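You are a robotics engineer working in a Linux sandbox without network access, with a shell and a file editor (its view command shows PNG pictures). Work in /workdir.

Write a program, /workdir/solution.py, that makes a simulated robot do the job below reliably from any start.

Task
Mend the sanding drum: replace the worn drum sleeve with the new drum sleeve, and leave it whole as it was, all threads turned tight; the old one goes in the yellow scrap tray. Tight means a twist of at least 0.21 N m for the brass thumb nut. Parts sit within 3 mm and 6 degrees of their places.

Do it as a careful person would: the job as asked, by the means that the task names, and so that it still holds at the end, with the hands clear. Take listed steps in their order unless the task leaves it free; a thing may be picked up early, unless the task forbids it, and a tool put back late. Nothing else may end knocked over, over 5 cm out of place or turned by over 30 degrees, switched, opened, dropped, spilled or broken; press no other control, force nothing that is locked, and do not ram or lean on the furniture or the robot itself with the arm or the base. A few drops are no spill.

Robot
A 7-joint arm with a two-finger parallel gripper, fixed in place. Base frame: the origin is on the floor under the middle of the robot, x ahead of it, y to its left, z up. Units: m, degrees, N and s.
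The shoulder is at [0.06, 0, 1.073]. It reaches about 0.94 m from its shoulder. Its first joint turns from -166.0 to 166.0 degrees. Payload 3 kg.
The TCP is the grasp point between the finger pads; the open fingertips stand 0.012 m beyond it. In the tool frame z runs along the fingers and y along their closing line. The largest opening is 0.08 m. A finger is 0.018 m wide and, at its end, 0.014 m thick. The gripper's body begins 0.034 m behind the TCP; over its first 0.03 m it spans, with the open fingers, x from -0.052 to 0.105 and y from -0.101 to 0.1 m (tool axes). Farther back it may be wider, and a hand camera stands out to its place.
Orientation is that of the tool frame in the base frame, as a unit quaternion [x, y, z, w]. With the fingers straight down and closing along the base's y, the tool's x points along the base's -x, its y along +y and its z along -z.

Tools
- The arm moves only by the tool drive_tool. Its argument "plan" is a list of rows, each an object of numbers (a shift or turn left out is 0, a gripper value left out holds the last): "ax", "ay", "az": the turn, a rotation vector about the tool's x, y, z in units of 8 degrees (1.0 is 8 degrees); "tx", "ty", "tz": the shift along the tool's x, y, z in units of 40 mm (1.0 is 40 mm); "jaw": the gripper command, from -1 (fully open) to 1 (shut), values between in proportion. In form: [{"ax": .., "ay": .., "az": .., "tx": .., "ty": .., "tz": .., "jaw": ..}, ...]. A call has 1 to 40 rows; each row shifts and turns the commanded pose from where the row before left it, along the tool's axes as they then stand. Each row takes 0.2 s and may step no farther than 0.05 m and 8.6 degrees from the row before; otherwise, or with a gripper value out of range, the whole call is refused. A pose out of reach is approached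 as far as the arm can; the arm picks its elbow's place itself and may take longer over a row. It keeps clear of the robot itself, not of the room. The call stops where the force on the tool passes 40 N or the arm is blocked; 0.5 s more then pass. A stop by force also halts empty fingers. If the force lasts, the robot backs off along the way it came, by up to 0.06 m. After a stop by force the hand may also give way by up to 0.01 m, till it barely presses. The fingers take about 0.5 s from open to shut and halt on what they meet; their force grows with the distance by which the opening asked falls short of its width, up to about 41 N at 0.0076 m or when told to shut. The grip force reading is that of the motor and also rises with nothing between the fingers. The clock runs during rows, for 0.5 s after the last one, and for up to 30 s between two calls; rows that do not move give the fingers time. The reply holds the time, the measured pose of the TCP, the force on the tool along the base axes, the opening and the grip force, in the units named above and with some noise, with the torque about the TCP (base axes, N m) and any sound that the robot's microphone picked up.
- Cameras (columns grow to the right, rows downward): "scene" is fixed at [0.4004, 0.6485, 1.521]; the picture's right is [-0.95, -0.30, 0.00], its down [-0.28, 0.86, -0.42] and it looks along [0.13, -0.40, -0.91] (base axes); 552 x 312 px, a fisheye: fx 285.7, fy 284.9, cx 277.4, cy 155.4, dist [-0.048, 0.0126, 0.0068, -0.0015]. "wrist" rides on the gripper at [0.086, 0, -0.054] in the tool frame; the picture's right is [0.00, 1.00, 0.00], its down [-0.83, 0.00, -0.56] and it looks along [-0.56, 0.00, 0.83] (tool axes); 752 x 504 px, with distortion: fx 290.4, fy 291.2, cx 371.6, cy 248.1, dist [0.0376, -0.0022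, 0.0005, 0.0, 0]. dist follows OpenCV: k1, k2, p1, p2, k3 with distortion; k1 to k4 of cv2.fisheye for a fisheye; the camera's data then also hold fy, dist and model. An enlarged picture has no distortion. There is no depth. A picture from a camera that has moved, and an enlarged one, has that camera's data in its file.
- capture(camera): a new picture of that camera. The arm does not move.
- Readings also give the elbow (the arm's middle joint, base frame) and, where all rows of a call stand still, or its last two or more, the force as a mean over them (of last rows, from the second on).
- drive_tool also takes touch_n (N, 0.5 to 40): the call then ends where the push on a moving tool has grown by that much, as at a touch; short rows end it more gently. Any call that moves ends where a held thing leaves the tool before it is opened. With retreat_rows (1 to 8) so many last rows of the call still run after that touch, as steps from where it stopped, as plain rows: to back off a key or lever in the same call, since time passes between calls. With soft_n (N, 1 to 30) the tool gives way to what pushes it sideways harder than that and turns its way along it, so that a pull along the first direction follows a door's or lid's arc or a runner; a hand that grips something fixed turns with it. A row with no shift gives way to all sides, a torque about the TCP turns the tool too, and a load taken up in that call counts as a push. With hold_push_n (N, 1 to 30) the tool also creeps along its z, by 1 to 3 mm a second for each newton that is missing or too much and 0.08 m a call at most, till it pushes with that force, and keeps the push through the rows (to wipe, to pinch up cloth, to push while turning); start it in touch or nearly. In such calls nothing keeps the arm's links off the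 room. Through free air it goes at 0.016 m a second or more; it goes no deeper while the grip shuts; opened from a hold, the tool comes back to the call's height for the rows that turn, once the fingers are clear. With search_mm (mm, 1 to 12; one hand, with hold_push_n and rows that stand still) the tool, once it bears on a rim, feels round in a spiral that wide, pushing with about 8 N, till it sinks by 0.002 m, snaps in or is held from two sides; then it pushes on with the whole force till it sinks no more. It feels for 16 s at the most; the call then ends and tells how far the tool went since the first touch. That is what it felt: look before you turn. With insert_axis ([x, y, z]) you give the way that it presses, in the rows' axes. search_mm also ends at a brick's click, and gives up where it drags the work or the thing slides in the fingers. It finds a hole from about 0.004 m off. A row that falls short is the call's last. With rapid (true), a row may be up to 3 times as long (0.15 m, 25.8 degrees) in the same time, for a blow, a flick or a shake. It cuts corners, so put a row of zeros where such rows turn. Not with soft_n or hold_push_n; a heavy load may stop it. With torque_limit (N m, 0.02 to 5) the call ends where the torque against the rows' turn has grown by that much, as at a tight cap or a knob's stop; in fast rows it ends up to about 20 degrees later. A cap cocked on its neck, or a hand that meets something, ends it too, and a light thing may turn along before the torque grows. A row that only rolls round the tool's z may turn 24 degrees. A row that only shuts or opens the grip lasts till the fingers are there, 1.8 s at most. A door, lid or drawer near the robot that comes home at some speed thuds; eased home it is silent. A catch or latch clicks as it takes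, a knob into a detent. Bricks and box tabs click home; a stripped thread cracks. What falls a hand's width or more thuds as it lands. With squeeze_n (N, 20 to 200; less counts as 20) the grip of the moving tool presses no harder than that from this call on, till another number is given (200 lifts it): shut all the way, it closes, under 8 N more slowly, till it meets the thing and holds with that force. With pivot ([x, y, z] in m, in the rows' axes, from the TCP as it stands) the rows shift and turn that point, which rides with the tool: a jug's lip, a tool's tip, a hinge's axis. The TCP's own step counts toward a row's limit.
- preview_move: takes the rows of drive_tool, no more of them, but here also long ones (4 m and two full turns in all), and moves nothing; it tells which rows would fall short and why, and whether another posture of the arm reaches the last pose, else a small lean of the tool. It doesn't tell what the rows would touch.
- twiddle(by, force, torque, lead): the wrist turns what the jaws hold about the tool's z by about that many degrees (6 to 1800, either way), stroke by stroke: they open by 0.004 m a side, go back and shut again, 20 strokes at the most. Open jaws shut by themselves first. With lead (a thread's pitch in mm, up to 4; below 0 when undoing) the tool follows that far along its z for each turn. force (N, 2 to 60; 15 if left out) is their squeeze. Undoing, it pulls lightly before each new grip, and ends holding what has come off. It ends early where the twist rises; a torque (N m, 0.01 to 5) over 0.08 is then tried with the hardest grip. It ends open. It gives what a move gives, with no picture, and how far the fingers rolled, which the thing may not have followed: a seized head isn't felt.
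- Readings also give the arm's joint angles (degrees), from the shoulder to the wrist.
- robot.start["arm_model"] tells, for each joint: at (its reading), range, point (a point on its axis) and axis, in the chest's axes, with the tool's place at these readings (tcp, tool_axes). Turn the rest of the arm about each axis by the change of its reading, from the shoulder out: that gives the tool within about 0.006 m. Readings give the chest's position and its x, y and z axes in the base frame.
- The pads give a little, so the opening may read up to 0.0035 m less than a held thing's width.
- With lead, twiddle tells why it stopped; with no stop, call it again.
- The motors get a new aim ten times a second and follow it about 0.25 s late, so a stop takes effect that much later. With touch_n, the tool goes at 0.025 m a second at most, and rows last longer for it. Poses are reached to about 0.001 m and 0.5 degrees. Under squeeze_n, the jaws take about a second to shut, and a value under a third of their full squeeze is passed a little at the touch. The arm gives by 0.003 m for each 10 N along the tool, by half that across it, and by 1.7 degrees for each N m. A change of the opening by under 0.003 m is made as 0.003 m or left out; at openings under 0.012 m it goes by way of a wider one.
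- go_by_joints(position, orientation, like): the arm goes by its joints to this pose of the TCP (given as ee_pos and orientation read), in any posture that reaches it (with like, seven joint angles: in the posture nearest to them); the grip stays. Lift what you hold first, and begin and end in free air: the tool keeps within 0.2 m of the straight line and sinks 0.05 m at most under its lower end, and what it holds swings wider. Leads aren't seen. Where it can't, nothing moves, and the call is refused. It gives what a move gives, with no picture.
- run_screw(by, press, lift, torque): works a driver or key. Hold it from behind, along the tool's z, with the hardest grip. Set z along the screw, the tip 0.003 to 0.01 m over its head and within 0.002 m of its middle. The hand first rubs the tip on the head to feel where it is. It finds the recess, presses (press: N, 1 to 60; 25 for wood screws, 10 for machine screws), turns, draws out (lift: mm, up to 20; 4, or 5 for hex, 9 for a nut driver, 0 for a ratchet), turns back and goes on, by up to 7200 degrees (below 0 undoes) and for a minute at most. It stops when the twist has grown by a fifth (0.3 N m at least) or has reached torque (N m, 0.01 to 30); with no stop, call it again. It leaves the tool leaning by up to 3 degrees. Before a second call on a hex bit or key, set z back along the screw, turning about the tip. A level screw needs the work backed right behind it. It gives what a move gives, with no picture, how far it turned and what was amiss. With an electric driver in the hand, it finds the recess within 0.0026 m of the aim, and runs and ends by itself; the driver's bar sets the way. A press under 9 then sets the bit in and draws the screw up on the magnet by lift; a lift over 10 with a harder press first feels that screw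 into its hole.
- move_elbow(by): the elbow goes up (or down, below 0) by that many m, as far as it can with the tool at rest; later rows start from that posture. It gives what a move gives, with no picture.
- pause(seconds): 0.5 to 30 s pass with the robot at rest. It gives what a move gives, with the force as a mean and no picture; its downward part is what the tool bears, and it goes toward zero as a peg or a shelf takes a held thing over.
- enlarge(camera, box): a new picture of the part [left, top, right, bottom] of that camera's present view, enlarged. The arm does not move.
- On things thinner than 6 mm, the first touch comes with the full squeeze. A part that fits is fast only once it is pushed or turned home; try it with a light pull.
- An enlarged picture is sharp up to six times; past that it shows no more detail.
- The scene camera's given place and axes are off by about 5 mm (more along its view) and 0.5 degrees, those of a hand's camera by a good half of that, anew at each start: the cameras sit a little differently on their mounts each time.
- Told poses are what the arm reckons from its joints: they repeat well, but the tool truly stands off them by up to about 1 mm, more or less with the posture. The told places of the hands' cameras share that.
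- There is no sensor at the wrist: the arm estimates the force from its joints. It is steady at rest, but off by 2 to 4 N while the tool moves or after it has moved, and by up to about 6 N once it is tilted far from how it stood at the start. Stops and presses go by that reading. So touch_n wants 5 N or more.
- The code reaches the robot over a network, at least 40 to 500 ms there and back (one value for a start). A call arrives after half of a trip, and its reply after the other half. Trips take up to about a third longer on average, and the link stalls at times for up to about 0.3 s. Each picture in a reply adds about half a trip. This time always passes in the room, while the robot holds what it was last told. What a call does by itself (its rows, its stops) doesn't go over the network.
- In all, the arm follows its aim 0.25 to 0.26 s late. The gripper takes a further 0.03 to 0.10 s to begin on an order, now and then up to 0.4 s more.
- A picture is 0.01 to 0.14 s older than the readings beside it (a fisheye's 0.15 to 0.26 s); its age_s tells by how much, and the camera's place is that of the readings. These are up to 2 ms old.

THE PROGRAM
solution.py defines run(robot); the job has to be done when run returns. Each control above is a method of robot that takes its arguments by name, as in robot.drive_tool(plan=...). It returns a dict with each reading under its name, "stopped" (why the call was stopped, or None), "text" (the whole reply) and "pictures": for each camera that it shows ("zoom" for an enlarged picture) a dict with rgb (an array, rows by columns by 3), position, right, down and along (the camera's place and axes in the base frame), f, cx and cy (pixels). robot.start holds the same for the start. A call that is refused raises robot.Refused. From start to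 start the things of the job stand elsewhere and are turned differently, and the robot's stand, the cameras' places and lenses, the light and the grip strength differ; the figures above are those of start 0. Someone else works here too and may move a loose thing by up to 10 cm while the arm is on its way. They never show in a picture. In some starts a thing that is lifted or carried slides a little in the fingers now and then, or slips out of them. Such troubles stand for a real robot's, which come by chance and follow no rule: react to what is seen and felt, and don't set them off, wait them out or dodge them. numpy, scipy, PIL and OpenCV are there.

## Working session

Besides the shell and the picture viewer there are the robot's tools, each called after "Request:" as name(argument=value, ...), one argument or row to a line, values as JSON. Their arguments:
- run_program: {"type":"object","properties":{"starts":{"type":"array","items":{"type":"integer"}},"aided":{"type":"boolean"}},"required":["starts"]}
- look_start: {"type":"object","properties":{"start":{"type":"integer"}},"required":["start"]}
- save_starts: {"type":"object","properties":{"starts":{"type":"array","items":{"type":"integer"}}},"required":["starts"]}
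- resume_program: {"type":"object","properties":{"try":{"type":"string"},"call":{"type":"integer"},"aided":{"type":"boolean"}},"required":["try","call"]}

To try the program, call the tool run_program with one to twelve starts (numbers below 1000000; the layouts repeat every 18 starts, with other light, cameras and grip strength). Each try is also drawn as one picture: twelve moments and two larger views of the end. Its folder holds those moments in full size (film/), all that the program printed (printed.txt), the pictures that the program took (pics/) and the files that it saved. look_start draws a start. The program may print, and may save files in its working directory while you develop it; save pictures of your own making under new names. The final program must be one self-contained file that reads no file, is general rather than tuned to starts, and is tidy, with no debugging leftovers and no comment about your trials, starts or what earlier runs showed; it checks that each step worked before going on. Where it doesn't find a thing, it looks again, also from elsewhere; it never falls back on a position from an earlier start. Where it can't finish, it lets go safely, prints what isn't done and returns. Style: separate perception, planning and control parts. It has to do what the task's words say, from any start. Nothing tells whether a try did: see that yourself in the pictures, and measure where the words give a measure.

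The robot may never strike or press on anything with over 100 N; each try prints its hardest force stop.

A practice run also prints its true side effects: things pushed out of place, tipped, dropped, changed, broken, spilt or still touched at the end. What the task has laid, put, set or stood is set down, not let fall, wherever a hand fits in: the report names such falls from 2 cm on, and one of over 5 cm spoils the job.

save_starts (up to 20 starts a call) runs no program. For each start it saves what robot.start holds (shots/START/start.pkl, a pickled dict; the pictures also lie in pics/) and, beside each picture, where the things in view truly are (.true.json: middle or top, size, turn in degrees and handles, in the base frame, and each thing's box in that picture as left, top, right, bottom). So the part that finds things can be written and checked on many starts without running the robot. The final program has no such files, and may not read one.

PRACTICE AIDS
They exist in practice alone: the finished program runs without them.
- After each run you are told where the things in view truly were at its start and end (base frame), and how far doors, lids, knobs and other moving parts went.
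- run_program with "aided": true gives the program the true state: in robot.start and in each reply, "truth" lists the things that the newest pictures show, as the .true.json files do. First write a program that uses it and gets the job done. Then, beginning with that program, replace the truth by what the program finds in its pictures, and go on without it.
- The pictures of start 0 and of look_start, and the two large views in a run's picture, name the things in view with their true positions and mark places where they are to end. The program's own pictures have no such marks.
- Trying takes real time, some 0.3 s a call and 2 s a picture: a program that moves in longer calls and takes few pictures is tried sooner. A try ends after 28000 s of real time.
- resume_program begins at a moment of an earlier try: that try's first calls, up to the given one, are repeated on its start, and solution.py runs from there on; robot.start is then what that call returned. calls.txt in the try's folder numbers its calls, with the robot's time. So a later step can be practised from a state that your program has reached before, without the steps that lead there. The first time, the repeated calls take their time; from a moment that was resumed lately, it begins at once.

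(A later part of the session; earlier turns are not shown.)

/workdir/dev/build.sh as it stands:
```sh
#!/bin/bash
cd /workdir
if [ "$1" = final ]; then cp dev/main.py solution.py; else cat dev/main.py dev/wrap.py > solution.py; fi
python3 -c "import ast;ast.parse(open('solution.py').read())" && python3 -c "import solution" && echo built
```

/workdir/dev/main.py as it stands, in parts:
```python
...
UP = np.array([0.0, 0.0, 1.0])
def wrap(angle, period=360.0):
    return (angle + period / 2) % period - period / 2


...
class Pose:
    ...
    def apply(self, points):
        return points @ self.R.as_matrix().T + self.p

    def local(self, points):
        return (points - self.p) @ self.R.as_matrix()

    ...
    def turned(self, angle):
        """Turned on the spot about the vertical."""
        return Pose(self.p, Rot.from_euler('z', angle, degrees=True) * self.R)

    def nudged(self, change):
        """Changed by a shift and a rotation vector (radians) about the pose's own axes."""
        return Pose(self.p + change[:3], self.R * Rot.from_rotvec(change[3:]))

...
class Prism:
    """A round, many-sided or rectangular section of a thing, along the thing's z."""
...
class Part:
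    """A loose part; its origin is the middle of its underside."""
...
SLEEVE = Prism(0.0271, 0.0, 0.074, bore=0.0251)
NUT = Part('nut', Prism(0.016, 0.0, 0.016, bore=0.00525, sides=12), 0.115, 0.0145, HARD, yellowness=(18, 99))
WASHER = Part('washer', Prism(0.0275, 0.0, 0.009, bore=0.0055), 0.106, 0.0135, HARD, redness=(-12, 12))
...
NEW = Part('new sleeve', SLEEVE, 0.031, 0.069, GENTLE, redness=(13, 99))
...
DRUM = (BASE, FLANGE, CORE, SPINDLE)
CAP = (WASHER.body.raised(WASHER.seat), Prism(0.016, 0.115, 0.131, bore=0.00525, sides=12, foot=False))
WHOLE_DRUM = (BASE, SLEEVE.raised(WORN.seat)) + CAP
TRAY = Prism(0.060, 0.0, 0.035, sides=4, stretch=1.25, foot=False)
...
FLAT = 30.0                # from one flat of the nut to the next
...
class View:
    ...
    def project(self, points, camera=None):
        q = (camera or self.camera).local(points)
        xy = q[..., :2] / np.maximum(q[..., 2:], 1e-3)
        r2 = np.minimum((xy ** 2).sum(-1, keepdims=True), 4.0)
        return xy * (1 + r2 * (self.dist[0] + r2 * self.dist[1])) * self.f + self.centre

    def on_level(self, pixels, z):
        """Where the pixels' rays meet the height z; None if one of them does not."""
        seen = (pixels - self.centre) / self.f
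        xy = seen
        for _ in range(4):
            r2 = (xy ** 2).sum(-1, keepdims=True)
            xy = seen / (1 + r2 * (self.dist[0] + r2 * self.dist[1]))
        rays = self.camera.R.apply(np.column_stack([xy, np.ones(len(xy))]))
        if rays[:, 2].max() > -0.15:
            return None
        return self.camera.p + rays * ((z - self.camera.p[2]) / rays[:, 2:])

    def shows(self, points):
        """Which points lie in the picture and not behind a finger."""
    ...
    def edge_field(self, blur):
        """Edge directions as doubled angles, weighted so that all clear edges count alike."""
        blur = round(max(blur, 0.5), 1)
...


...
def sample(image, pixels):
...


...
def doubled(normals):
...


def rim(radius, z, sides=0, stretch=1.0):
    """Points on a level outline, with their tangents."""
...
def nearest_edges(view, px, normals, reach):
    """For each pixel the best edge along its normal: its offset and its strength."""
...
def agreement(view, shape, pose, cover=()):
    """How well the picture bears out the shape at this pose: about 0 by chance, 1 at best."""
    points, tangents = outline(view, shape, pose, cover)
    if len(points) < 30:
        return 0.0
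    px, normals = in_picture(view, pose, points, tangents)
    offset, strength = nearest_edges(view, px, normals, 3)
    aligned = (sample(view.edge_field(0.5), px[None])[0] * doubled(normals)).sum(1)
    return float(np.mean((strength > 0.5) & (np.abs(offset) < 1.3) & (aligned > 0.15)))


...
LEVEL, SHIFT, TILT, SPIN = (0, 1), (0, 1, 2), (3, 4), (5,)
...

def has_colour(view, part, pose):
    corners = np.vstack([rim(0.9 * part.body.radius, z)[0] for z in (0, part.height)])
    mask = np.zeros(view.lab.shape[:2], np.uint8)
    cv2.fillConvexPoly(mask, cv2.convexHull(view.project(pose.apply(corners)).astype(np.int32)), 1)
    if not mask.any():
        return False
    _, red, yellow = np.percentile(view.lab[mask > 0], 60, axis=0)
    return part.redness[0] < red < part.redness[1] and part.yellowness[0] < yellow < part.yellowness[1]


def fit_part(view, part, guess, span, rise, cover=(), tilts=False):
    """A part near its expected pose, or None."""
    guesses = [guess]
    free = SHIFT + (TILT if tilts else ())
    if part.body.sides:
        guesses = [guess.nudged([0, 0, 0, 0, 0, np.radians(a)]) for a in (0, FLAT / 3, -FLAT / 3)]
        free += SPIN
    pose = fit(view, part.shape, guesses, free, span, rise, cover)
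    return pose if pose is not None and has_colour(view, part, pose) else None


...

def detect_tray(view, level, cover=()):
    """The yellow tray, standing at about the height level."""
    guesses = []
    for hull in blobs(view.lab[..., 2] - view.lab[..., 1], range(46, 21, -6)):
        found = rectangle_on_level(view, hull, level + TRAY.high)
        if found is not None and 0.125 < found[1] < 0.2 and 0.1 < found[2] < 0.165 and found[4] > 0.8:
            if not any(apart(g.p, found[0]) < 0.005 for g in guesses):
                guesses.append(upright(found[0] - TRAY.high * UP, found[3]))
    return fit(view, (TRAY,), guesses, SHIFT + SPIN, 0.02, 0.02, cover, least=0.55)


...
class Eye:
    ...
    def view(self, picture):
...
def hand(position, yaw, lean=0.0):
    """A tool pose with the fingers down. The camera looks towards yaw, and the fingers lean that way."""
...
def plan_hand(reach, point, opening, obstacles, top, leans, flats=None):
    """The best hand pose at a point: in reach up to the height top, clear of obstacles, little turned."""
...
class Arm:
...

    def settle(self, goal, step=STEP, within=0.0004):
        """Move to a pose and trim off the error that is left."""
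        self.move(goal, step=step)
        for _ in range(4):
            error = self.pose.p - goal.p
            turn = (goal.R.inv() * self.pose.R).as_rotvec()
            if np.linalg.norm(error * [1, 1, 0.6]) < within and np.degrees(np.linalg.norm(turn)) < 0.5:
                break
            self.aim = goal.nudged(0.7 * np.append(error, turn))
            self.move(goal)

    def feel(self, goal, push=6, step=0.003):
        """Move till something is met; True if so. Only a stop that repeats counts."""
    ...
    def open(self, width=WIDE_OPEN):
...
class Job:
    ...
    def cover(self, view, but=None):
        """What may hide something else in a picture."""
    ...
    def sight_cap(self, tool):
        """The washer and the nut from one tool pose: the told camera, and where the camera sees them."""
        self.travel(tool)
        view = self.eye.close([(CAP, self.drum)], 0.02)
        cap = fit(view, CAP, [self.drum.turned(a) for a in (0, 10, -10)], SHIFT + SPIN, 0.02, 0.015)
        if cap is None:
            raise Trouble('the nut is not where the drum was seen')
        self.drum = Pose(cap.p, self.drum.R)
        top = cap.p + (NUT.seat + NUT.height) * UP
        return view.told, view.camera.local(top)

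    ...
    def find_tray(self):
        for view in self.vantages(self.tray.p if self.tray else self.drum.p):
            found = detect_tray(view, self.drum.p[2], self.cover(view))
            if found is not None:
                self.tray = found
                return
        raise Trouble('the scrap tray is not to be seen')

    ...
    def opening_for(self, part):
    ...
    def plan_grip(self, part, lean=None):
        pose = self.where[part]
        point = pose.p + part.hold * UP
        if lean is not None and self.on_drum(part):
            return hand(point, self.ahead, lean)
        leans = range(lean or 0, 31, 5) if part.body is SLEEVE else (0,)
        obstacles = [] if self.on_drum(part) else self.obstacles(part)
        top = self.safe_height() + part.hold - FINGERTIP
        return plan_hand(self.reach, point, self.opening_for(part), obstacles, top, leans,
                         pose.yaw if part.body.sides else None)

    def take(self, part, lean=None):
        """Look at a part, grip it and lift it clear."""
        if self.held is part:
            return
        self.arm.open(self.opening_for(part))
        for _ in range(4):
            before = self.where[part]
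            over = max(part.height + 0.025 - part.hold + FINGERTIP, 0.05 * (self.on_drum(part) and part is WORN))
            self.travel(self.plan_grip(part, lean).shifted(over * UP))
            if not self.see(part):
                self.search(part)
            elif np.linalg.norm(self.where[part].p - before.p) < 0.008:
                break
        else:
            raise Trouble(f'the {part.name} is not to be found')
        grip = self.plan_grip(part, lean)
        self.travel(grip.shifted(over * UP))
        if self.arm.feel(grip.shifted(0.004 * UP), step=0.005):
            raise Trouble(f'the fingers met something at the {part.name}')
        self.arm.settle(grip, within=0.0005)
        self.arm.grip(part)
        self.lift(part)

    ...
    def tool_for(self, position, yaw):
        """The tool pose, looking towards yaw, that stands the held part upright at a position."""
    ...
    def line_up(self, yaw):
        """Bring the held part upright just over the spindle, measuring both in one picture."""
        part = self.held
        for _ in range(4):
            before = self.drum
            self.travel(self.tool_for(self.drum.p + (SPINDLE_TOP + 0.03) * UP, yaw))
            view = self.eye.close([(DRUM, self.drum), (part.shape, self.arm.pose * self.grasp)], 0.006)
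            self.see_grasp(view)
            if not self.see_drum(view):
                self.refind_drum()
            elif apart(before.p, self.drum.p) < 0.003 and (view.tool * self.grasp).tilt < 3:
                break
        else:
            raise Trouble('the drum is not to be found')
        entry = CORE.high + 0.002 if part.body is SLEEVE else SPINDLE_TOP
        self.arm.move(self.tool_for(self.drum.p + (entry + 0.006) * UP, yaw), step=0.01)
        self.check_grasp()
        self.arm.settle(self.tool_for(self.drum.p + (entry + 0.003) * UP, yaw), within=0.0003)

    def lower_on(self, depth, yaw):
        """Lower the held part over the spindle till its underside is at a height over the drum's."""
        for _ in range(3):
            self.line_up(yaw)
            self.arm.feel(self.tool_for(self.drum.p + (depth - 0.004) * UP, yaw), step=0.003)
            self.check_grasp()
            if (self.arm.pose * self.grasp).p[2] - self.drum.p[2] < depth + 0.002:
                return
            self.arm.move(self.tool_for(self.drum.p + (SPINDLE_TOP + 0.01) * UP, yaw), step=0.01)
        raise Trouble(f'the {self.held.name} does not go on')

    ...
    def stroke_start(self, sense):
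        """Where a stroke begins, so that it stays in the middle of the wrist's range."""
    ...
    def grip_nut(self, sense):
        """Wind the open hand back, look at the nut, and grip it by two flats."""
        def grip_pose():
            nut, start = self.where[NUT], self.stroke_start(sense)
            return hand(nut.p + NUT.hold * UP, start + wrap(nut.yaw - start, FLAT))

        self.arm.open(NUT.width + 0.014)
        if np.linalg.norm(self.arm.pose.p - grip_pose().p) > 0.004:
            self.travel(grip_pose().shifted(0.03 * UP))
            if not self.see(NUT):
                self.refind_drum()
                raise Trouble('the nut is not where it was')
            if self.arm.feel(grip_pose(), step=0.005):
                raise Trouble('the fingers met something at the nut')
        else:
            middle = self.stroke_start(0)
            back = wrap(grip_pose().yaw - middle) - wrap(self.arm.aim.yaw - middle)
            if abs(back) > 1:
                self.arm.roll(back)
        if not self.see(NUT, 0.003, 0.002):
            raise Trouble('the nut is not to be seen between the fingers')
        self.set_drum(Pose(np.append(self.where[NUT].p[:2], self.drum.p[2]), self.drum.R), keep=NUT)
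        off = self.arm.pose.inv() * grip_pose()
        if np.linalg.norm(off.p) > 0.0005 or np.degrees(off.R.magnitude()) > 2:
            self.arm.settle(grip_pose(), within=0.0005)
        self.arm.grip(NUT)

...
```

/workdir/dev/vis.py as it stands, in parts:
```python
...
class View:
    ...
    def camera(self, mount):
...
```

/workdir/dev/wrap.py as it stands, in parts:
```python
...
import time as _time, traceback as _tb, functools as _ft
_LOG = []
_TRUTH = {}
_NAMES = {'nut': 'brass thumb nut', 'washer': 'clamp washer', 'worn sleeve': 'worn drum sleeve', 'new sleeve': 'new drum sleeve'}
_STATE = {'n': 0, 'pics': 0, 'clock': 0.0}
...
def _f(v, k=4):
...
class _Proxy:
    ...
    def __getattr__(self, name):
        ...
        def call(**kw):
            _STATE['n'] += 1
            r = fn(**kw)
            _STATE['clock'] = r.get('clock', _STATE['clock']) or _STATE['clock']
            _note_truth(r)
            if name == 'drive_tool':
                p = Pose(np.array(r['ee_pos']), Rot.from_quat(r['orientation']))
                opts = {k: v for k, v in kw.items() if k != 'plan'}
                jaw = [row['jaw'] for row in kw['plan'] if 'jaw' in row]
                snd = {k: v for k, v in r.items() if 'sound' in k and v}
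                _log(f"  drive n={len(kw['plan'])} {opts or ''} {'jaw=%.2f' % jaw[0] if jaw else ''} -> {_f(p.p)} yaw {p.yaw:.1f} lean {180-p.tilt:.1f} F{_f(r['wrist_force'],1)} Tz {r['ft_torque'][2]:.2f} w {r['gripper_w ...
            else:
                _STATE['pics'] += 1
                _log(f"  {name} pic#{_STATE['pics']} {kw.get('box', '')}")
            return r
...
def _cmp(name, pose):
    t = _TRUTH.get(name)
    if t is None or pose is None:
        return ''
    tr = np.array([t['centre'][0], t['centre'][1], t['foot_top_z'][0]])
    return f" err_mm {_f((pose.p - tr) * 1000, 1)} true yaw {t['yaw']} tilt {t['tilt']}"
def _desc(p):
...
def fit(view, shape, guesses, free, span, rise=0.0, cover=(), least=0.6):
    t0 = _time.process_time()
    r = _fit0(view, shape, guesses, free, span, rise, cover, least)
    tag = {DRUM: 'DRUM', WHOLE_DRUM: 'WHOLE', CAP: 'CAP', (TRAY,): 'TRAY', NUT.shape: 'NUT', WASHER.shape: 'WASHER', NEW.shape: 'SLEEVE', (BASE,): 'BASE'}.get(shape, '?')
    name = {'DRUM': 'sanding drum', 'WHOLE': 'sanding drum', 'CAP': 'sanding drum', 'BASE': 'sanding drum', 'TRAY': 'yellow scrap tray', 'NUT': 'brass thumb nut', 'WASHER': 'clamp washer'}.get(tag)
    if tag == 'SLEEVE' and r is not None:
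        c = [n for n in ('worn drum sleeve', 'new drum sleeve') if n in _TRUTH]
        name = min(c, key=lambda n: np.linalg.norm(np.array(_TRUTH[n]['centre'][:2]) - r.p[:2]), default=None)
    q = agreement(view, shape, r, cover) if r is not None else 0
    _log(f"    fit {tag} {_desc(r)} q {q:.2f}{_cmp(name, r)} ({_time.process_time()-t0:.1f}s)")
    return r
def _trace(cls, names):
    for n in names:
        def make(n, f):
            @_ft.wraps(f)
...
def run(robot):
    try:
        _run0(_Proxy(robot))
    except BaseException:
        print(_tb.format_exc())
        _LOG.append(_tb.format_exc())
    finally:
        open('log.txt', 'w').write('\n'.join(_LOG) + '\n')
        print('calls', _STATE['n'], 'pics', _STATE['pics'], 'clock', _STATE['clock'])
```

```bash
cd /workdir && python3 - <<'EOF'
import re
s=open('dev/main.py').read()
def rep(a,b,cnt=1):
    global s
    assert s.count(a)>=1, a
    s=s.replace(a,b) if cnt==0 else s.replace(a,b,cnt)
rep("NUT = Part('nut', Prism(0.016, 0.0, 0.016, bore=0.00525, sides=12)","NUT = Part('nut', Prism(0.0163, 0.0, 0.016, bore=0.00525)")
rep("Prism(0.016, 0.115, 0.131, bore=0.00525, sides=12, foot=False))","Prism(0.0163, 0.115, 0.131, bore=0.00525, foot=False))")
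rep("""    offset, strength = nearest_edges(view, px, normals, 3)
    aligned = (sample(view.edge_field(0.5), px[None])[0] * doubled(normals)).sum(1)
    return float(np.mean((strength > 0.5) & (np.abs(offset) < 1.3) & (aligned > 0.15)))""",
"""    allowed = max(1.3, 0.0003 * view.f[0] / np.linalg.norm(pose.apply(points.mean(0)) - view.camera.p))
    offset, strength = nearest_edges(view, px, normals, np.ceil(2 * allowed))
    aligned = (sample(view.edge_field(0.5), (px + offset[:, None] * normals)[None])[0] * doubled(normals)).sum(1)
    return float(np.mean((strength > 0.5) & (np.abs(offset) < allowed) & (aligned > 0.15)))""")
a=s.index("def has_colour"); b=s.index("def fit_part")
s=s[:a]+'''def has_colour(view, part, pose):
    """Whether the wall and the end that face the camera have the part's colour."""
    body, eye = part.body, pose.local(view.camera.p)
    wall = np.vstack([rim(body.radius, share * part.height)[0] for share in (0.25, 0.5, 0.75)])
    wall = wall[((eye - wall) * wall)[:, :2].sum(1) > 0.2 * body.radius * np.linalg.norm(eye - wall, axis=1)]
    end = rim((body.radius + body.bore) / 2, part.height * (eye[2] > 0))[0]
    points = pose.apply(np.vstack([wall, end]))
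    points = points[view.shows(points)]
    if not len(points):
        return False
    _, red, yellow = np.percentile(sample(view.lab, view.project(points)[None])[0], 60, axis=0)
    return part.redness[0] < red < part.redness[1] and part.yellowness[0] < yellow < part.yellowness[1]


'''+s[b:]
rep("""    guesses = [guess]
    free = SHIFT + (TILT if tilts else ())
    if part.body.sides:
        guesses = [guess.nudged([0, 0, 0, 0, 0, np.radians(a)]) for a in (0, FLAT / 3, -FLAT / 3)]
        free += SPIN
    pose = fit(view, part.shape, guesses, free, span, rise, cover)
""","""    pose = fit(view, part.shape, [guess], SHIFT + (TILT if tilts else ()), span, rise, cover)
""")
rep("def detect_tray(view, level, cover=()):","def detect_tray(view, level, cover=(), before=None):")
rep("""    return fit(view, (TRAY,), guesses, SHIFT + SPIN, 0.02, 0.02, cover, least=0.55)""","""    return fit(view, (TRAY,), guesses + ([before] if before else []), LEVEL + SPIN, 0.02, 0, cover, least=0.55)""")
rep("found = detect_tray(view, self.drum.p[2], self.cover(view))\n            if found is None:","found = detect_tray(view, self.drum.p[2], self.cover(view), self.tray)\n            if found is None:")
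rep("cap = fit(view, CAP, [self.drum.turned(a) for a in (0, 10, -10)], SHIFT + SPIN, 0.02, 0.015)","cap = fit(view, CAP, [self.drum], SHIFT, 0.02, 0.015)")
rep("""        return plan_hand(self.reach, point, self.opening_for(part), obstacles, top, leans,
                         pose.yaw if part.body.sides else None)""","""        return plan_hand(self.reach, point, self.opening_for(part), obstacles, top, leans)""")
rep("""            nut, start = self.where[NUT], self.stroke_start(sense)
            return hand(nut.p + NUT.hold * UP, start + wrap(nut.yaw - start, FLAT))""","""            return hand(self.where[NUT].p + NUT.hold * UP, self.stroke_start(sense))""")
rep("self.arm.feel(self.tool_for(self.drum.p + (depth - 0.004) * UP, yaw), step=0.003)","self.arm.feel(self.tool_for(self.drum.p + (depth - 0.004) * UP, yaw), push=14 if self.held is NEW else 6, step=0.003)")
rep("def settle(self, goal, step=STEP, within=0.0004):","def settle(self, goal, step=STEP, within=0.0006):")
rep("for _ in range(4):\n            error = self.pose.p","for _ in range(2):\n            error = self.pose.p")
rep("self.aim = goal.nudged(0.7 * np.append(error, turn))","self.aim = goal.nudged(0.5 * np.append(error, turn))")
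rep(", within=0.0005)",")",0)
rep(", within=0.0003)",")",0)
rep("if np.linalg.norm(off.p) > 0.0005 or","if np.linalg.norm(off.p) > 0.001 or")
open('dev/main.py','w').write(s)

w=open('dev/wrap.py').read()
w=w.replace("""    tr = np.array([t['centre'][0], t['centre'][1], t['foot_top_z'][0]])
    return f" err_mm {_f((pose.p - tr) * 1000, 1)} true yaw {t['yaw']} tilt {t['tilt']}\"""","""    h = {'sanding drum': 0.129, 'yellow scrap tray': 0.035, 'brass thumb nut': 0.016, 'clamp washer': 0.009}.get(name, 0.074)
    return f" err_mm {_f((pose.apply(h / 2 * UP) - t['centre']) * 1000, 1)} true yaw {t['yaw']} tilt {t['tilt']}\"""")
w=w.replace("""    q = agreement(view, shape, r, cover) if r is not None else 0
""","""    q = agreement(view, shape, r, cover) if r is not None else 0
    _pk = lambda p: None if p is None else (p.p, p.R.as_quat())
    _sh = lambda s: [tuple(vars(x).values()) for x in s]
    _FITS.append(dict(pic=_STATE['pics'], tag=tag, name=name, camera=_pk(view.camera), tool=_pk(view.tool), opening=view.opening, guesses=[_pk(g) for g in guesses],
                      free=free, span=span, rise=rise, cover=[(_sh(s), _pk(p)) for s, p in cover], result=_pk(r), q=q, truth=dict(_TRUTH)))
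""")
w=w.replace("_LOG = []","_LOG = []\n_FITS = []\nimport pickle as _pickle")
w=w.replace("""        open('log.txt', 'w')""","""        _pickle.dump(_FITS, open('fits.pkl', 'wb'))
        open('log.txt', 'w')""")
w=w.replace("""{'STOP ' + str(r['stopped']) if""","""{'STOP ' + str(r['stopped'])[11:60] if""")
w=w.replace("""                snd = {k: v for k, v in r.items() if 'sound' in k and v}""","""                snd = [l for l in r['text'].split('\\n') if any(w in l.lower() for w in ('sound', 'heard', 'thud', 'crack', 'click'))]""")
open('dev/wrap.py','w').write(w)
EOF
dev/build.sh
```

```text
built
```

Request:
run_program(
  starts=[0,1,4,8,12,3,2,6],
  aided=true,
)

```text
start 0: the program ran to its end; ended at 1504 s after 1188 calls; force stops 0; side effects: drum arbor was pushed out of place; picture: runs/015_start0/film.png
truly, at the start (base frame, m): new drum sleeve middle [0.643, 0.395, 0.794], turned 166.0 degrees; clamp washer middle [0.534, 0.562, 0.867], turned -45.0 degrees; brass thumb nut middle [0.534, 0.562, 0.88], turned -45.0 degrees; worn drum sleeve middle [0.534, 0.562, 0.825], turned -45.0 degrees; yellow scrap tray top [0.382, 0.714, 0.761], turned -45.0 degrees
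truly, at the end (base frame, m): new drum sleeve middle [0.523, 0.511, 0.825], turned 75.0 degrees; clamp washer middle [0.523, 0.512, 0.867], turned -149.0 degrees; brass thumb nut middle [0.523, 0.512, 0.88], turned 20.0 degrees; worn drum sleeve middle [0.38, 0.712, 0.798], turned -28.0 degrees; yellow scrap tray top [0.382, 0.714, 0.761], turned -45.0 degrees; sanding drum middle [0.523, 0.512, 0.821], turned -150.0 degrees; sanding drum kit board middle [0.534, 0.562, 0.748], turned -45.0 degrees; yellow scrap tray middle [0.382, 0.714, 0.774], turned -45.0 degrees; sanding drum leaflet middle [0.644, 0.814, 0.873], turned -34.0 degrees
find and measure the drum
find the new sleeve and the tray
unscrew the nut
take the nut off
take the washer off
put the worn sleeve in the scrap tray
fit the new sleeve
fit the washer
start the nut on its thread
turn the nut tight
  trouble: the nut does not get tight
  trouble: the nut does not get tight
check the result
Stopped: the nut does not sit on the washer. Not done: check the result.
calls 1188 pics 130 clock 1503.6

start 1: the program ran to its end; ended at 323 s after 230 calls; force stops 0; side effects: none; picture: runs/015_start1/film.png
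truly, at the start (base frame, m): new drum sleeve middle [0.617, 0.44, 0.794], turned -17.0 degrees; clamp washer middle [0.428, 0.597, 0.867], turned -45.0 degrees; brass thumb nut middle [0.428, 0.597, 0.88], turned -45.0 degrees; worn drum sleeve middle [0.428, 0.597, 0.825], turned -45.0 degrees; yellow scrap tray top [0.276, 0.749, 0.761], turned -45.0 degrees; sanding drum middle [0.428, 0.597, 0.821], turned -45.0 degrees; sanding drum kit board middle [0.428, 0.597, 0.748], turned -45.0 degrees; yellow scrap tray middle [0.276, 0.749, 0.774], turned -45.0 degrees
truly, at the end (base frame, m): new drum sleeve middle [0.428, 0.596, 0.825], turned 6.0 degrees; clamp washer middle [0.428, 0.597, 0.867], turned -49.0 degrees; brass thumb nut middle [0.323, 0.457, 0.755], turned 66.0 degrees; worn drum sleeve middle [0.276, 0.748, 0.798], turned -29.0 degrees; yellow scrap tray top [0.276, 0.749, 0.761], turned -45.0 degrees; blue buffing cloth middle [0.068, 0.994, 0.758], its own corners [[0.011, 0.897, 0.741], [0.069, 0.991, 0.741], [0.106, 1.126, 0.741], [0.129, 0.965, 0.741]], 26% lying open; yellow scrap tray middle [0.276, 0.749, 0.774], turned -45.0 degrees
find and measure the drum
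find the new sleeve and the tray
unscrew the nut
take the nut off
take the washer off
put the worn sleeve in the scrap tray
fit the new sleeve
fit the washer
start the nut on its thread
  trouble: the part has slipped out of the fingers
  trouble: the arm fell short of its goal
  trouble: the arm fell short of its goal
  trouble: the arm fell short of its goal
  trouble: the arm fell short of its goal
Stopped: it failed too often. Not done: start the nut on its thread; turn the nut tight; check the result.
calls 230 pics 47 clock 323.1

start 4: the program ran to its end; ended at 3325 s after 2611 calls; force stops 0; side effects: none; picture: runs/015_start4/film.png
truly, at the start (base frame, m): new drum sleeve middle [0.752, 0.441, 0.794], turned -44.0 degrees; clamp washer middle [0.534, 0.562, 0.867], turned -45.0 degrees; brass thumb nut middle [0.534, 0.562, 0.88], turned -45.0 degrees; worn drum sleeve middle [0.534, 0.562, 0.825], turned -45.0 degrees; yellow scrap tray top [0.382, 0.714, 0.761], turned -45.0 degrees; sanding drum middle [0.534, 0.562, 0.821], turned -45.0 degrees; sanding drum kit board middle [0.534, 0.562, 0.748], turned -45.0 degrees
truly, at the end (base frame, m): new drum sleeve middle [0.525, 0.537, 0.825], turned -78.0 degrees; clamp washer middle [0.526, 0.537, 0.867], turned -96.0 degrees; brass thumb nut middle [0.525, 0.537, 0.88], turned 71.0 degrees; worn drum sleeve middle [0.379, 0.712, 0.798], turned -28.0 degrees; yellow scrap tray top [0.382, 0.714, 0.761], turned -45.0 degrees; sanding drum middle [0.525, 0.537, 0.821], turned -96.0 degrees; sanding drum kit board middle [0.534, 0.562, 0.748], turned -45.0 degrees; yellow scrap tray middle [0.382, 0.714, 0.774], turned -45.0 degrees; sanding drum leaflet middle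 [0.653, 0.855, 0.873], turned -46.0 degrees
find and measure the drum
find the new sleeve and the tray
unscrew the nut
take the nut off
take the washer off
put the worn sleeve in the scrap tray
fit the new sleeve
fit the washer
start the nut on its thread
turn the nut tight
  trouble: the nut does not get tight
  trouble: the nut does not get tight
  trouble: the nut does not get tight
  trouble: the nut does not get tight
  trouble: the nut does not get tight
Stopped: it failed too often. Not done: turn the nut tight; check the result.
calls 2611 pics 203 clock 3324.6

start 8: the program ran to its end; ended at 364 s after 255 calls; force stops 0; side effects: none; picture: runs/015_start8/film.png
truly, at the start (base frame, m): new drum sleeve middle [0.586, -0.033, 0.794], turned -88.0 degrees; clamp washer middle [0.625, 0.07, 0.867], turned -90.0 degrees; brass thumb nut middle [0.625, 0.07, 0.88], turned -90.0 degrees; worn drum sleeve middle [0.625, 0.07, 0.825], turned -90.0 degrees; yellow scrap tray top [0.625, 0.285, 0.761], turned -90.0 degrees; yellow scrap tray middle [0.625, 0.285, 0.774], turned -90.0 degrees; sanding drum middle [0.625, 0.07, 0.821], turned -90.0 degrees; sanding drum kit board middle [0.625, 0.07, 0.748], turned -90.0 degrees
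truly, at the end (base frame, m): new drum sleeve middle [0.622, 0.067, 0.825], turned -126.0 degrees; clamp washer middle [0.623, 0.066, 0.867], turned -90.0 degrees; brass thumb nut middle [0.449, 0.158, 0.748], turned -29.0 degrees; worn drum sleeve middle [0.625, 0.285, 0.798], turned -70.0 degrees; yellow scrap tray top [0.625, 0.285, 0.761], turned -90.0 degrees; sanding drum leaflet middle [0.892, 0.067, 0.873], turned -84.0 degrees; sanding drum middle [0.623, 0.067, 0.821], turned -90.0 degrees; sanding drum kit board middle [0.625, 0.07, 0.748], turned -90.0 degrees; yellow scrap tray middle [0.625, 0.285, 0.774], turned -90.0 degrees
find and measure the drum
find the new sleeve and the tray
unscrew the nut
take the nut off
take the washer off
put the worn sleeve in the scrap tray
fit the new sleeve
fit the washer
start the nut on its thread
  trouble: the nut does not go on
  trouble: the arm fell short of its goal
  trouble: the arm fell short of its goal
  trouble: the arm fell short of its goal
  trouble: the arm fell short of its goal
Stopped: it failed too often. Not done: start the nut on its thread; turn the nut tight; check the result.
calls 255 pics 55 clock 364.3

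start 12: the program ran to its end; ended at 564 s after 359 calls; force stops 0; side effects: none; picture: runs/015_start12/film.png
truly, at the start (base frame, m): new drum sleeve middle [0.556, 0.564, 0.794], turned 18.0 degrees; clamp washer middle [0.428, 0.668, 0.867], turned -45.0 degrees; brass thumb nut middle [0.428, 0.668, 0.88], turned -45.0 degrees; worn drum sleeve middle [0.428, 0.668, 0.825], turned -45.0 degrees; yellow scrap tray top [0.276, 0.82, 0.761], turned -45.0 degrees
truly, at the end (base frame, m): new drum sleeve middle [0.428, 0.668, 0.825], turned 34.0 degrees; clamp washer middle [0.429, 0.668, 0.867], turned -47.0 degrees; brass thumb nut middle [0.303, 0.54, 0.748], turned -3.0 degrees; worn drum sleeve middle [0.277, 0.818, 0.798], turned -30.0 degrees; yellow scrap tray top [0.276, 0.82, 0.761], turned -45.0 degrees; sanding drum middle [0.429, 0.668, 0.821], turned -45.0 degrees; sanding drum kit board middle [0.428, 0.668, 0.748], turned -45.0 degrees; yellow scrap tray middle [0.276, 0.82, 0.774], turned -45.0 degrees
find and measure the drum
find the new sleeve and the tray
unscrew the nut
take the nut off
take the washer off
put the worn sleeve in the scrap tray
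fit the new sleeve
fit the washer
start the nut on its thread
  trouble: the part has slipped out of the fingers
  trouble: the nut does not go on
  trouble: the nut does not go on
  trouble: the part has slipped out of the fingers
  trouble: the nut does not go on
  trouble: the part has slipped out of the fingers
Stopped: it failed too often. Not done: start the nut on its thread; turn the nut tight; check the result.
calls 359 pics 83 clock 563.7

start 3: the program ran to its end; ended at 678 s after 434 calls; force stops 0; side effects: none; picture: runs/015_start3/film.png
truly, at the start (base frame, m): new drum sleeve middle [0.59, 0.443, 0.794], turned 86.0 degrees; clamp washer middle [0.499, 0.527, 0.867], turned -45.0 degrees; brass thumb nut middle [0.499, 0.527, 0.88], turned -45.0 degrees; worn drum sleeve middle [0.499, 0.527, 0.825], turned -45.0 degrees; yellow scrap tray top [0.347, 0.679, 0.761], turned -45.0 degrees; sanding drum middle [0.499, 0.527, 0.821], turned -45.0 degrees; yellow scrap tray middle [0.347, 0.679, 0.774], turned -45.0 degrees; sanding drum kit board middle [0.499, 0.527, 0.748], turned -45.0 degrees
truly, at the end (base frame, m): new drum sleeve middle [0.5, 0.525, 0.825], turned 36.0 degrees; clamp washer middle [0.5, 0.525, 0.867], turned -45.0 degrees; brass thumb nut middle [0.371, 0.397, 0.748], turned -151.0 degrees; worn drum sleeve middle [0.347, 0.677, 0.798], turned -27.0 degrees; yellow scrap tray top [0.347, 0.679, 0.761], turned -45.0 degrees; sanding drum middle [0.499, 0.525, 0.821], turned -45.0 degrees; sanding drum kit board middle [0.499, 0.527, 0.748], turned -45.0 degrees; yellow scrap tray middle [0.347, 0.679, 0.774], turned -45.0 degrees; sanding drum leaflet middle [0.597, 0.761, 0.873],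 turned -42.0 degrees
find and measure the drum
find the new sleeve and the tray
unscrew the nut
take the nut off
take the washer off
put the worn sleeve in the scrap tray
fit the new sleeve
fit the washer
start the nut on its thread
  trouble: the nut does not go on
  trouble: the nut does not go on
  trouble: the nut does not go on
  trouble: the nut does not go on
  trouble: the nut does not go on
Stopped: it failed too often. Not done: start the nut on its thread; turn the nut tight; check the result.
calls 434 pics 99 clock 677.4

start 2: the program ran to its end; ended at 478 s after 337 calls; force stops 0; side effects: none; picture: runs/015_start2/film.png
truly, at the start (base frame, m): new drum sleeve middle [0.606, 0.52, 0.794], turned -104.0 degrees; clamp washer middle [0.392, 0.633, 0.867], turned -45.0 degrees; brass thumb nut middle [0.392, 0.633, 0.88], turned -45.0 degrees; worn drum sleeve middle [0.392, 0.633, 0.825], turned -45.0 degrees; yellow scrap tray top [0.24, 0.785, 0.761], turned -45.0 degrees
truly, at the end (base frame, m): new drum sleeve middle [0.392, 0.634, 0.825], turned -86.0 degrees; clamp washer middle [0.392, 0.635, 0.867], turned -46.0 degrees; brass thumb nut middle [0.204, 0.55, 0.748], turned 179.0 degrees; worn drum sleeve middle [0.239, 0.784, 0.798], turned -29.0 degrees; yellow scrap tray top [0.24, 0.785, 0.761], turned -45.0 degrees; sanding drum middle [0.392, 0.634, 0.821], turned -45.0 degrees; sanding drum leaflet middle [0.52, 0.855, 0.873], turned -44.0 degrees; sanding drum kit board middle [0.392, 0.633, 0.748], turned -45.0 degrees; yellow scrap tray middle [0.24, 0.785, 0.774], turned -45.0 degrees
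find and measure the drum
find the new sleeve and the tray
unscrew the nut
take the nut off
take the washer off
put the worn sleeve in the scrap tray
fit the new sleeve
fit the washer
start the nut on its thread
  trouble: the nut does not sit well in the fingers
  trouble: the nut does not go on
  trouble: the nut does not go on
  trouble: the arm fell short of its goal
  trouble: the arm fell short of its goal
Stopped: it failed too often. Not done: start the nut on its thread; turn the nut tight; check the result.
calls 337 pics 73 clock 478.1

start 6: the program ran to its end; ended at 574 s after 388 calls; force stops 0; side effects: none; picture: runs/015_start6/film.png
truly, at the start (base frame, m): new drum sleeve middle [0.613, 0.424, 0.794], turned -131.0 degrees; clamp washer middle [0.392, 0.562, 0.867], turned -45.0 degrees; brass thumb nut middle [0.392, 0.562, 0.88], turned -45.0 degrees; worn drum sleeve middle [0.392, 0.562, 0.825], turned -45.0 degrees; yellow scrap tray top [0.24, 0.714, 0.761], turned -45.0 degrees; sanding drum middle [0.392, 0.562, 0.821], turned -45.0 degrees
truly, at the end (base frame, m): new drum sleeve middle [0.393, 0.564, 0.825], turned -109.0 degrees; clamp washer middle [0.371, 0.332, 0.744], turned -61.0 degrees; brass thumb nut middle [0.266, 0.439, 0.748], turned 19.0 degrees; worn drum sleeve middle [0.239, 0.716, 0.798], turned -27.0 degrees; yellow scrap tray top [0.24, 0.714, 0.761], turned -45.0 degrees; sanding drum middle [0.393, 0.564, 0.821], turned -45.0 degrees; sanding drum kit board middle [0.392, 0.562, 0.748], turned -45.0 degrees; yellow scrap tray middle [0.24, 0.714, 0.774], turned -45.0 degrees
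find and measure the drum
find the new sleeve and the tray
unscrew the nut
take the nut off
take the washer off
put the worn sleeve in the scrap tray
fit the new sleeve
fit the washer
  trouble: the washer does not go on
  trouble: the washer does not go on
  trouble: the washer does not go on
  trouble: the washer does not go on
  trouble: the washer does not go on
Stopped: it failed too often. Not done: fit the washer; start the nut on its thread; turn the nut tight; check the result.
calls 388 pics 87 clock 573.5
```

```bash
cd /workdir && cut -c1-190 runs/015_start1/log.txt | awk '/> start_nut/{p=1} p' | grep -v "None q" | head -32; echo; echo ==== 12;  cut -c1-190 runs/015_start12/log.txt | awk '/> start_nut/{p=1} p' | grep -v "None q" | head -60
```

```text
[ 198   281.2] > start_nut 
[ 198   281.2] > take nut
[ 199   282.6]   drive n=1  jaw=-0.31 -> [0.4286 0.5951 0.9304] yaw 58.2 lean 0.3 F[1.1 0.9 0.4] Tz -0.09 w 0.0524 g 0 j7 3  
[ 200   285.2]   drive n=10   -> [0.3015 0.4675 0.7923] yaw 62.5 lean 0.2 F[0.1 0.2 0.4] Tz 0.06 w 0.0524 g 0 j7 7  
[ 201   285.2]   enlarge pic#45 [272, 199, 487, 343]
[ 201   285.2]     fit NUT [0.3015 0.4672 0.7393] yaw -254.1 tilt 0.1 q 0.80 err_mm [0.5 -0.8 -0.7] true yaw 11.0 tilt 0 (0.2s)
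[ 202   286.8]   drive n=3   -> [0.3014 0.4672 0.7925] yaw 62.5 lean 0.2 F[0.1 0.0 0.4] Tz 0.06 w 0.0524 g 0 j7 7  
[ 203   288.8]   drive n=7 {'touch_n': 6}  -> [0.3012 0.4673 0.7580] yaw 62.5 lean 0.2 F[-0.3 0.2 -0.1] Tz 0.09 w 0.0524 g 0 j7 8  
[ 204   289.6]   drive n=1   -> [0.3011 0.4671 0.7537] yaw 62.5 lean 0.2 F[-0.5 0.0 -0.6] Tz 0.05 w 0.0524 g 0 j7 8  
[ 205   291.1]   drive n=1 {'squeeze_n': 200} jaw=1.00 -> [0.3012 0.4672 0.7538] yaw 62.5 lean 0.2 F[-0.3 0.1 -0.6] Tz 0.06 w 0.0322 g 37 j7 8  
[ 205   291.1] > lift nut
[ 206   292.5]   drive n=4 {'touch_n': 8}  -> [0.3013 0.4673 0.7693] yaw 62.5 lean 0.2 F[0.0 0.8 -3.7] Tz -0.17 w 0.0322 g 38 j7 8  
[ 206   292.5] > lower_on 0.1245 183.2
[ 206   292.5] > line_up 183.2
[ 207   293.9]   drive n=24   -> [0.3006 0.4663 0.8571] yaw 62.6 lean 0.3 F[0.6 0.1 0.0] Tz -0.06 w 0.0000 g 29 j7 5 STOP row 4: the held thing left the tool; the commande 
[ 207   293.9] < line_up raised Trouble: the part has slipped out of the fingers
[ 207   293.9] < lower_on raised Trouble: the part has slipped out of the fingers
[ 207   293.9] < start_nut raised Trouble: the part has slipped out of the fingers
[ 207   293.9] > let_go 
[ 208   295.1]   drive n=1  jaw=-1.00 -> [0.3006 0.4664 0.8570] yaw 62.6 lean 0.3 F[0.9 0.4 0.8] Tz 0.00 w 0.0799 g 0 j7 5  
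[ 209   296.7]   drive n=5   -> [0.3010 0.4657 0.9281] yaw 62.6 lean 0.3 F[1.1 0.3 -0.1] Tz -0.21 w 0.0799 g 0 j7 2  
[ 209   296.7] > start_nut 
[ 209   296.7] > take nut
[ 210   297.7]   drive n=1  jaw=-0.31 -> [0.3010 0.4659 0.9280] yaw 62.6 lean 0.3 F[1.2 0.4 -0.2] Tz -0.20 w 0.0529 g 0 j7 2  
[ 211   299.7]   drive n=6   -> [0.3011 0.4663 0.7916] yaw 62.6 lean 0.3 F[-0.3 0.9 0.9] Tz -0.13 w 0.0529 g 0 j7 8  
[ 212   299.7]   enlarge pic#46 [274, 200, 488, 344]
[ 212   299.7] > search nut
[ 212   299.7] > look_from_above 
[ 213   302.6]   drive n=10   -> [0.2363 0.3419 1.0465] yaw 62.7 lean 0.1 F[-0.1 0.7 -0.4] Tz -0.10 w 0.0529 g 0 j7 -5  
[ 214   302.6]   capture pic#47 
[ 214   302.6] > spot nut 
[ 214   302.6]     fit NUT [0.4389 0.8730 0.8233] yaw 0.0 tilt 0.0 q 0.75 err_mm [115.9 416.0 76.3] true yaw 66.0 tilt 90 (0.1s)

==== 12
[ 208   335.4] > start_nut 
[ 208   335.4] > take nut
[ 209   336.9]   drive n=1  jaw=-0.31 -> [0.4306 0.6688 0.9315] yaw 61.1 lean 0.2 F[-0.4 0.6 -0.9] Tz 0.02 w 0.0526 g 0 j7 6  
[ 210   339.6]   drive n=10   -> [0.3040 0.5412 0.7930] yaw 65.5 lean 0.3 F[-0.3 -0.2 0.2] Tz -0.08 w 0.0526 g 0 j7 12  
[ 211   339.6]   enlarge pic#52 [268, 210, 483, 354]
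[ 211   339.6]     fit NUT [0.3042 0.5405 0.7401] yaw -250.1 tilt 0.3 q 0.81 err_mm [1.2 0.5 0.1] true yaw 15.0 tilt 0 (0.2s)
[ 212   341.3]   drive n=3   -> [0.3041 0.5408 0.7929] yaw 65.5 lean 0.3 F[-0.4 0.4 -0.4] Tz -0.09 w 0.0526 g 0 j7 12  
[ 213   343.4]   drive n=7 {'touch_n': 6}  -> [0.3039 0.5404 0.7582] yaw 65.5 lean 0.3 F[-0.1 -0.1 0.5] Tz 0.08 w 0.0526 g 0 j7 13  
[ 214   344.2]   drive n=1   -> [0.3042 0.5407 0.7551] yaw 65.5 lean 0.3 F[0.1 -1.2 0.7] Tz 0.08 w 0.0526 g 0 j7 13  
[ 215   345.2]   drive n=1 {'squeeze_n': 200} jaw=1.00 -> [0.3043 0.5407 0.7552] yaw 65.5 lean 0.3 F[0.1 -1.2 0.6] Tz 0.08 w 0.0324 g 32 j7 13  
[ 215   345.2] > lift nut
[ 216   347.0]   drive n=4 {'touch_n': 8}  -> [0.3045 0.5408 0.7700] yaw 65.5 lean 0.3 F[-0.6 -0.2 -1.6] Tz -0.14 w 0.0000 g 24 j7 13 STOP row 4: the held thing left the tool; the commande 
[ 216   347.0] < lift raised Trouble: the part has slipped out of the fingers
[ 216   347.0] < take raised Trouble: the part has slipped out of the fingers
[ 216   347.0] < start_nut raised Trouble: the part has slipped out of the fingers
[ 216   347.0] > let_go 
[ 217   348.2]   drive n=1  jaw=-1.00 -> [0.3045 0.5409 0.7700] yaw 65.5 lean 0.3 F[-0.5 -0.2 -1.6] Tz -0.14 w 0.0800 g 0 j7 13  
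[ 218   351.1]   drive n=11   -> [0.3048 0.5410 0.9292] yaw 65.5 lean 0.3 F[0.4 0.8 -1.2] Tz -0.10 w 0.0800 g 0 j7 7  
[ 218   351.1] > start_nut 
[ 218   351.1] > take nut
[ 219   352.1]   drive n=1  jaw=-0.31 -> [0.3050 0.5412 0.9281] yaw 65.5 lean 0.3 F[0.2 0.1 -1.2] Tz -0.07 w 0.0530 g 0 j7 7  
[ 220   354.1]   drive n=6   -> [0.3051 0.5413 0.7940] yaw 65.5 lean 0.3 F[1.0 -0.6 1.0] Tz -0.07 w 0.0530 g 0 j7 12  
[ 221   354.1]   enlarge pic#53 [270, 208, 485, 352]
[ 221   354.1]     fit NUT [0.3049 0.5420 0.7393] yaw 0.0 tilt 0.0 q 0.77 err_mm [0.9 1.0 -0.7] true yaw 13.0 tilt 0 (0.2s)
[ 222   355.7]   drive n=3   -> [0.3051 0.5424 0.7924] yaw 65.5 lean 0.3 F[0.0 -1.0 0.0] Tz 0.01 w 0.0530 g 0 j7 12  
[ 223   357.8]   drive n=7 {'touch_n': 6}  -> [0.3055 0.5423 0.7582] yaw 65.5 lean 0.3 F[0.4 -0.7 0.1] Tz 0.05 w 0.0530 g 0 j7 13  
[ 224   358.6]   drive n=1   -> [0.3058 0.5424 0.7541] yaw 65.5 lean 0.3 F[-0.4 -0.2 1.1] Tz 0.09 w 0.0530 g 0 j7 13  
[ 225   359.5]   drive n=1   -> [0.3046 0.5419 0.7540] yaw 65.8 lean 0.0 F[1.4 0.6 -0.6] Tz -0.01 w 0.0530 g 0 j7 13  
[ 226   361.0]   drive n=1 {'squeeze_n': 200} jaw=1.00 -> [0.3048 0.5420 0.7542] yaw 65.8 lean 0.1 F[1.8 0.8 -0.4] Tz -0.01 w 0.0324 g 32 j7 13  
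[ 226   361.0] > lift nut
[ 227   362.5]   drive n=4 {'touch_n': 8}  -> [0.3056 0.5417 0.7690] yaw 65.8 lean 0.1 F[0.2 -0.4 -2.4] Tz 0.04 w 0.0324 g 32 j7 13  
[ 227   362.5] > lower_on 0.1245 186.1
[ 227   362.5] > line_up 186.1
[ 228   367.9]   drive n=24   -> [0.4299 0.6691 0.9314] yaw -174.2 lean 0.1 F[-0.5 -1.0 -1.6] Tz 0.11 w 0.0320 g 31 j7 -112  
[ 229   367.9]   enlarge pic#54 [260, 51, 487, 428]
[ 229   367.9]     fit NUT [0.4315 0.6694 0.9170] yaw -239.9 tilt 0.3 q 0.78 err_mm [0.5 0.5 -0.0] true yaw 130.0 tilt 0 (0.1s)
[ 229   367.9]     fit NUT [0.4315 0.6694 0.9170] yaw -239.9 tilt 0.3 q 0.78 err_mm [0.5 0.5 -0.0] true yaw 130.0 tilt 0 (0.1s)
[ 229   367.9]     fit NUT [0.4315 0.6694 0.9170] yaw -239.8 tilt 0.3 q 0.79 err_mm [0.5 0.5 -0.0] true yaw 130.0 tilt 0 (0.1s)
[ 229   367.9]     fit NUT [0.4315 0.6694 0.9169] yaw -239.7 tilt 0.3 q 0.78 err_mm [0.5 0.5 -0.1] true yaw 130.0 tilt 0 (0.1s)
[ 229   367.9]     fit DRUM [0.4293 0.6683 0.7574] yaw 44.9 tilt 0.0 q 0.76 err_mm [0.3 0.3 0.9] true yaw -45.0 tilt 0 (0.1s)
[ 230   370.1]   drive n=3   -> [0.4295 0.6692 0.9068] yaw -174.2 lean 0.1 F[0.0 0.5 -0.6] Tz 0.13 w 0.0320 g 31 j7 -112  
[ 230   370.1] > check_grasp 
[ 231   370.1]   enlarge pic#55 [272, 288, 487, 439]
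[ 231   370.1]     fit NUT [0.4306 0.6693 0.8923] yaw -239.8 tilt 0.2 q 0.74 err_mm [-0.4 0.3 0.3] true yaw 130.0 tilt 0 (0.2s)
[ 232   373.2]   drive n=1   -> [0.4295 0.6690 0.9039] yaw -174.2 lean 0.1 F[0.9 0.9 -0.3] Tz 0.18 w 0.0320 g 31 j7 -112  
[ 233   374.6]   drive n=4 {'touch_n': 6}  -> [0.4294 0.6690 0.9004] yaw -174.2 lean 0.1 F[-0.8 0.1 1.3] Tz 0.25 w 0.0320 g 31 j7 -112 STOP row 4: the force on the tool changed by as much a 
[ 234   375.8]   drive n=3 {'touch_n': 6}  -> [0.4293 0.6690 0.9004] yaw -173.7 lean 0.1 F[-0.7 0.1 1.8] Tz 0.25 w 0.0320 g 31 j7 -112 STOP row 3: the force on the tool changed by as much a 
[ 234   375.8] > check_grasp 
[ 235   375.8]   enlarge pic#56 [272, 289, 487, 440]
[ 235   375.8]     fit NUT [0.4306 0.6693 0.8861] yaw -239.3 tilt 0.4 q 0.79 err_mm [-0.4 0.3 0.1] true yaw 130.0 tilt 0 (0.2s)
[ 236   379.1]   drive n=2   -> [0.4305 0.6691 0.9104] yaw -174.2 lean 0.3 F[-0.7 0.0 -3.7] Tz 0.09 w 0.0320 g 31 j7 -112  
[ 236   379.1] > line_up 186.1
[ 237   380.3]   drive n=3   -> [0.4302 0.6691 0.9296] yaw -174.2 lean 0.3 F[0.4 0.2 -1.1] Tz 0.10 w 0.0320 g 31 j7 -112  
[ 238   380.3]   enlarge pic#57 [261, 56, 487, 432]
[ 238   380.3]     fit NUT [0.4320 0.6696 0.9155] yaw -239.8 tilt 0.3 q 0.79 err_mm [-0.0 0.6 -0.5] true yaw 129.0 tilt 0 (0.1s)
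[ 238   380.3]     fit NUT [0.4320 0.6696 0.9155] yaw -239.8 tilt 0.3 q 0.79 err_mm [0.0 0.6 -0.5] true yaw 129.0 tilt 0 (0.1s)
[ 238   380.3]     fit NUT [0.4320 0.6696 0.9155] yaw -239.8 tilt 0.3 q 0.79 err_mm [0.0 0.6 -0.5] true yaw 129.0 tilt 0 (0.1s)
[ 238   380.3]     fit NUT [0.4321 0.6696 0.9155] yaw -239.6 tilt 0.3 q 0.79 err_mm [0.0 0.6 -0.5] true yaw 129.0 tilt 0 (0.1s)
[ 238   380.3]     fit DRUM [0.4294 0.6683 0.7574] yaw 44.8 tilt 0.0 q 0.79 err_mm [0.4 0.3 0.9] true yaw -45.0 tilt 0 (0.2s)
[ 239   382.6]   drive n=3   -> [0.4299 0.6688 0.9058] yaw -174.2 lean 0.3 F[-0.4 0.1 -0.8] Tz 0.10 w 0.0320 g 31 j7 -112  
```

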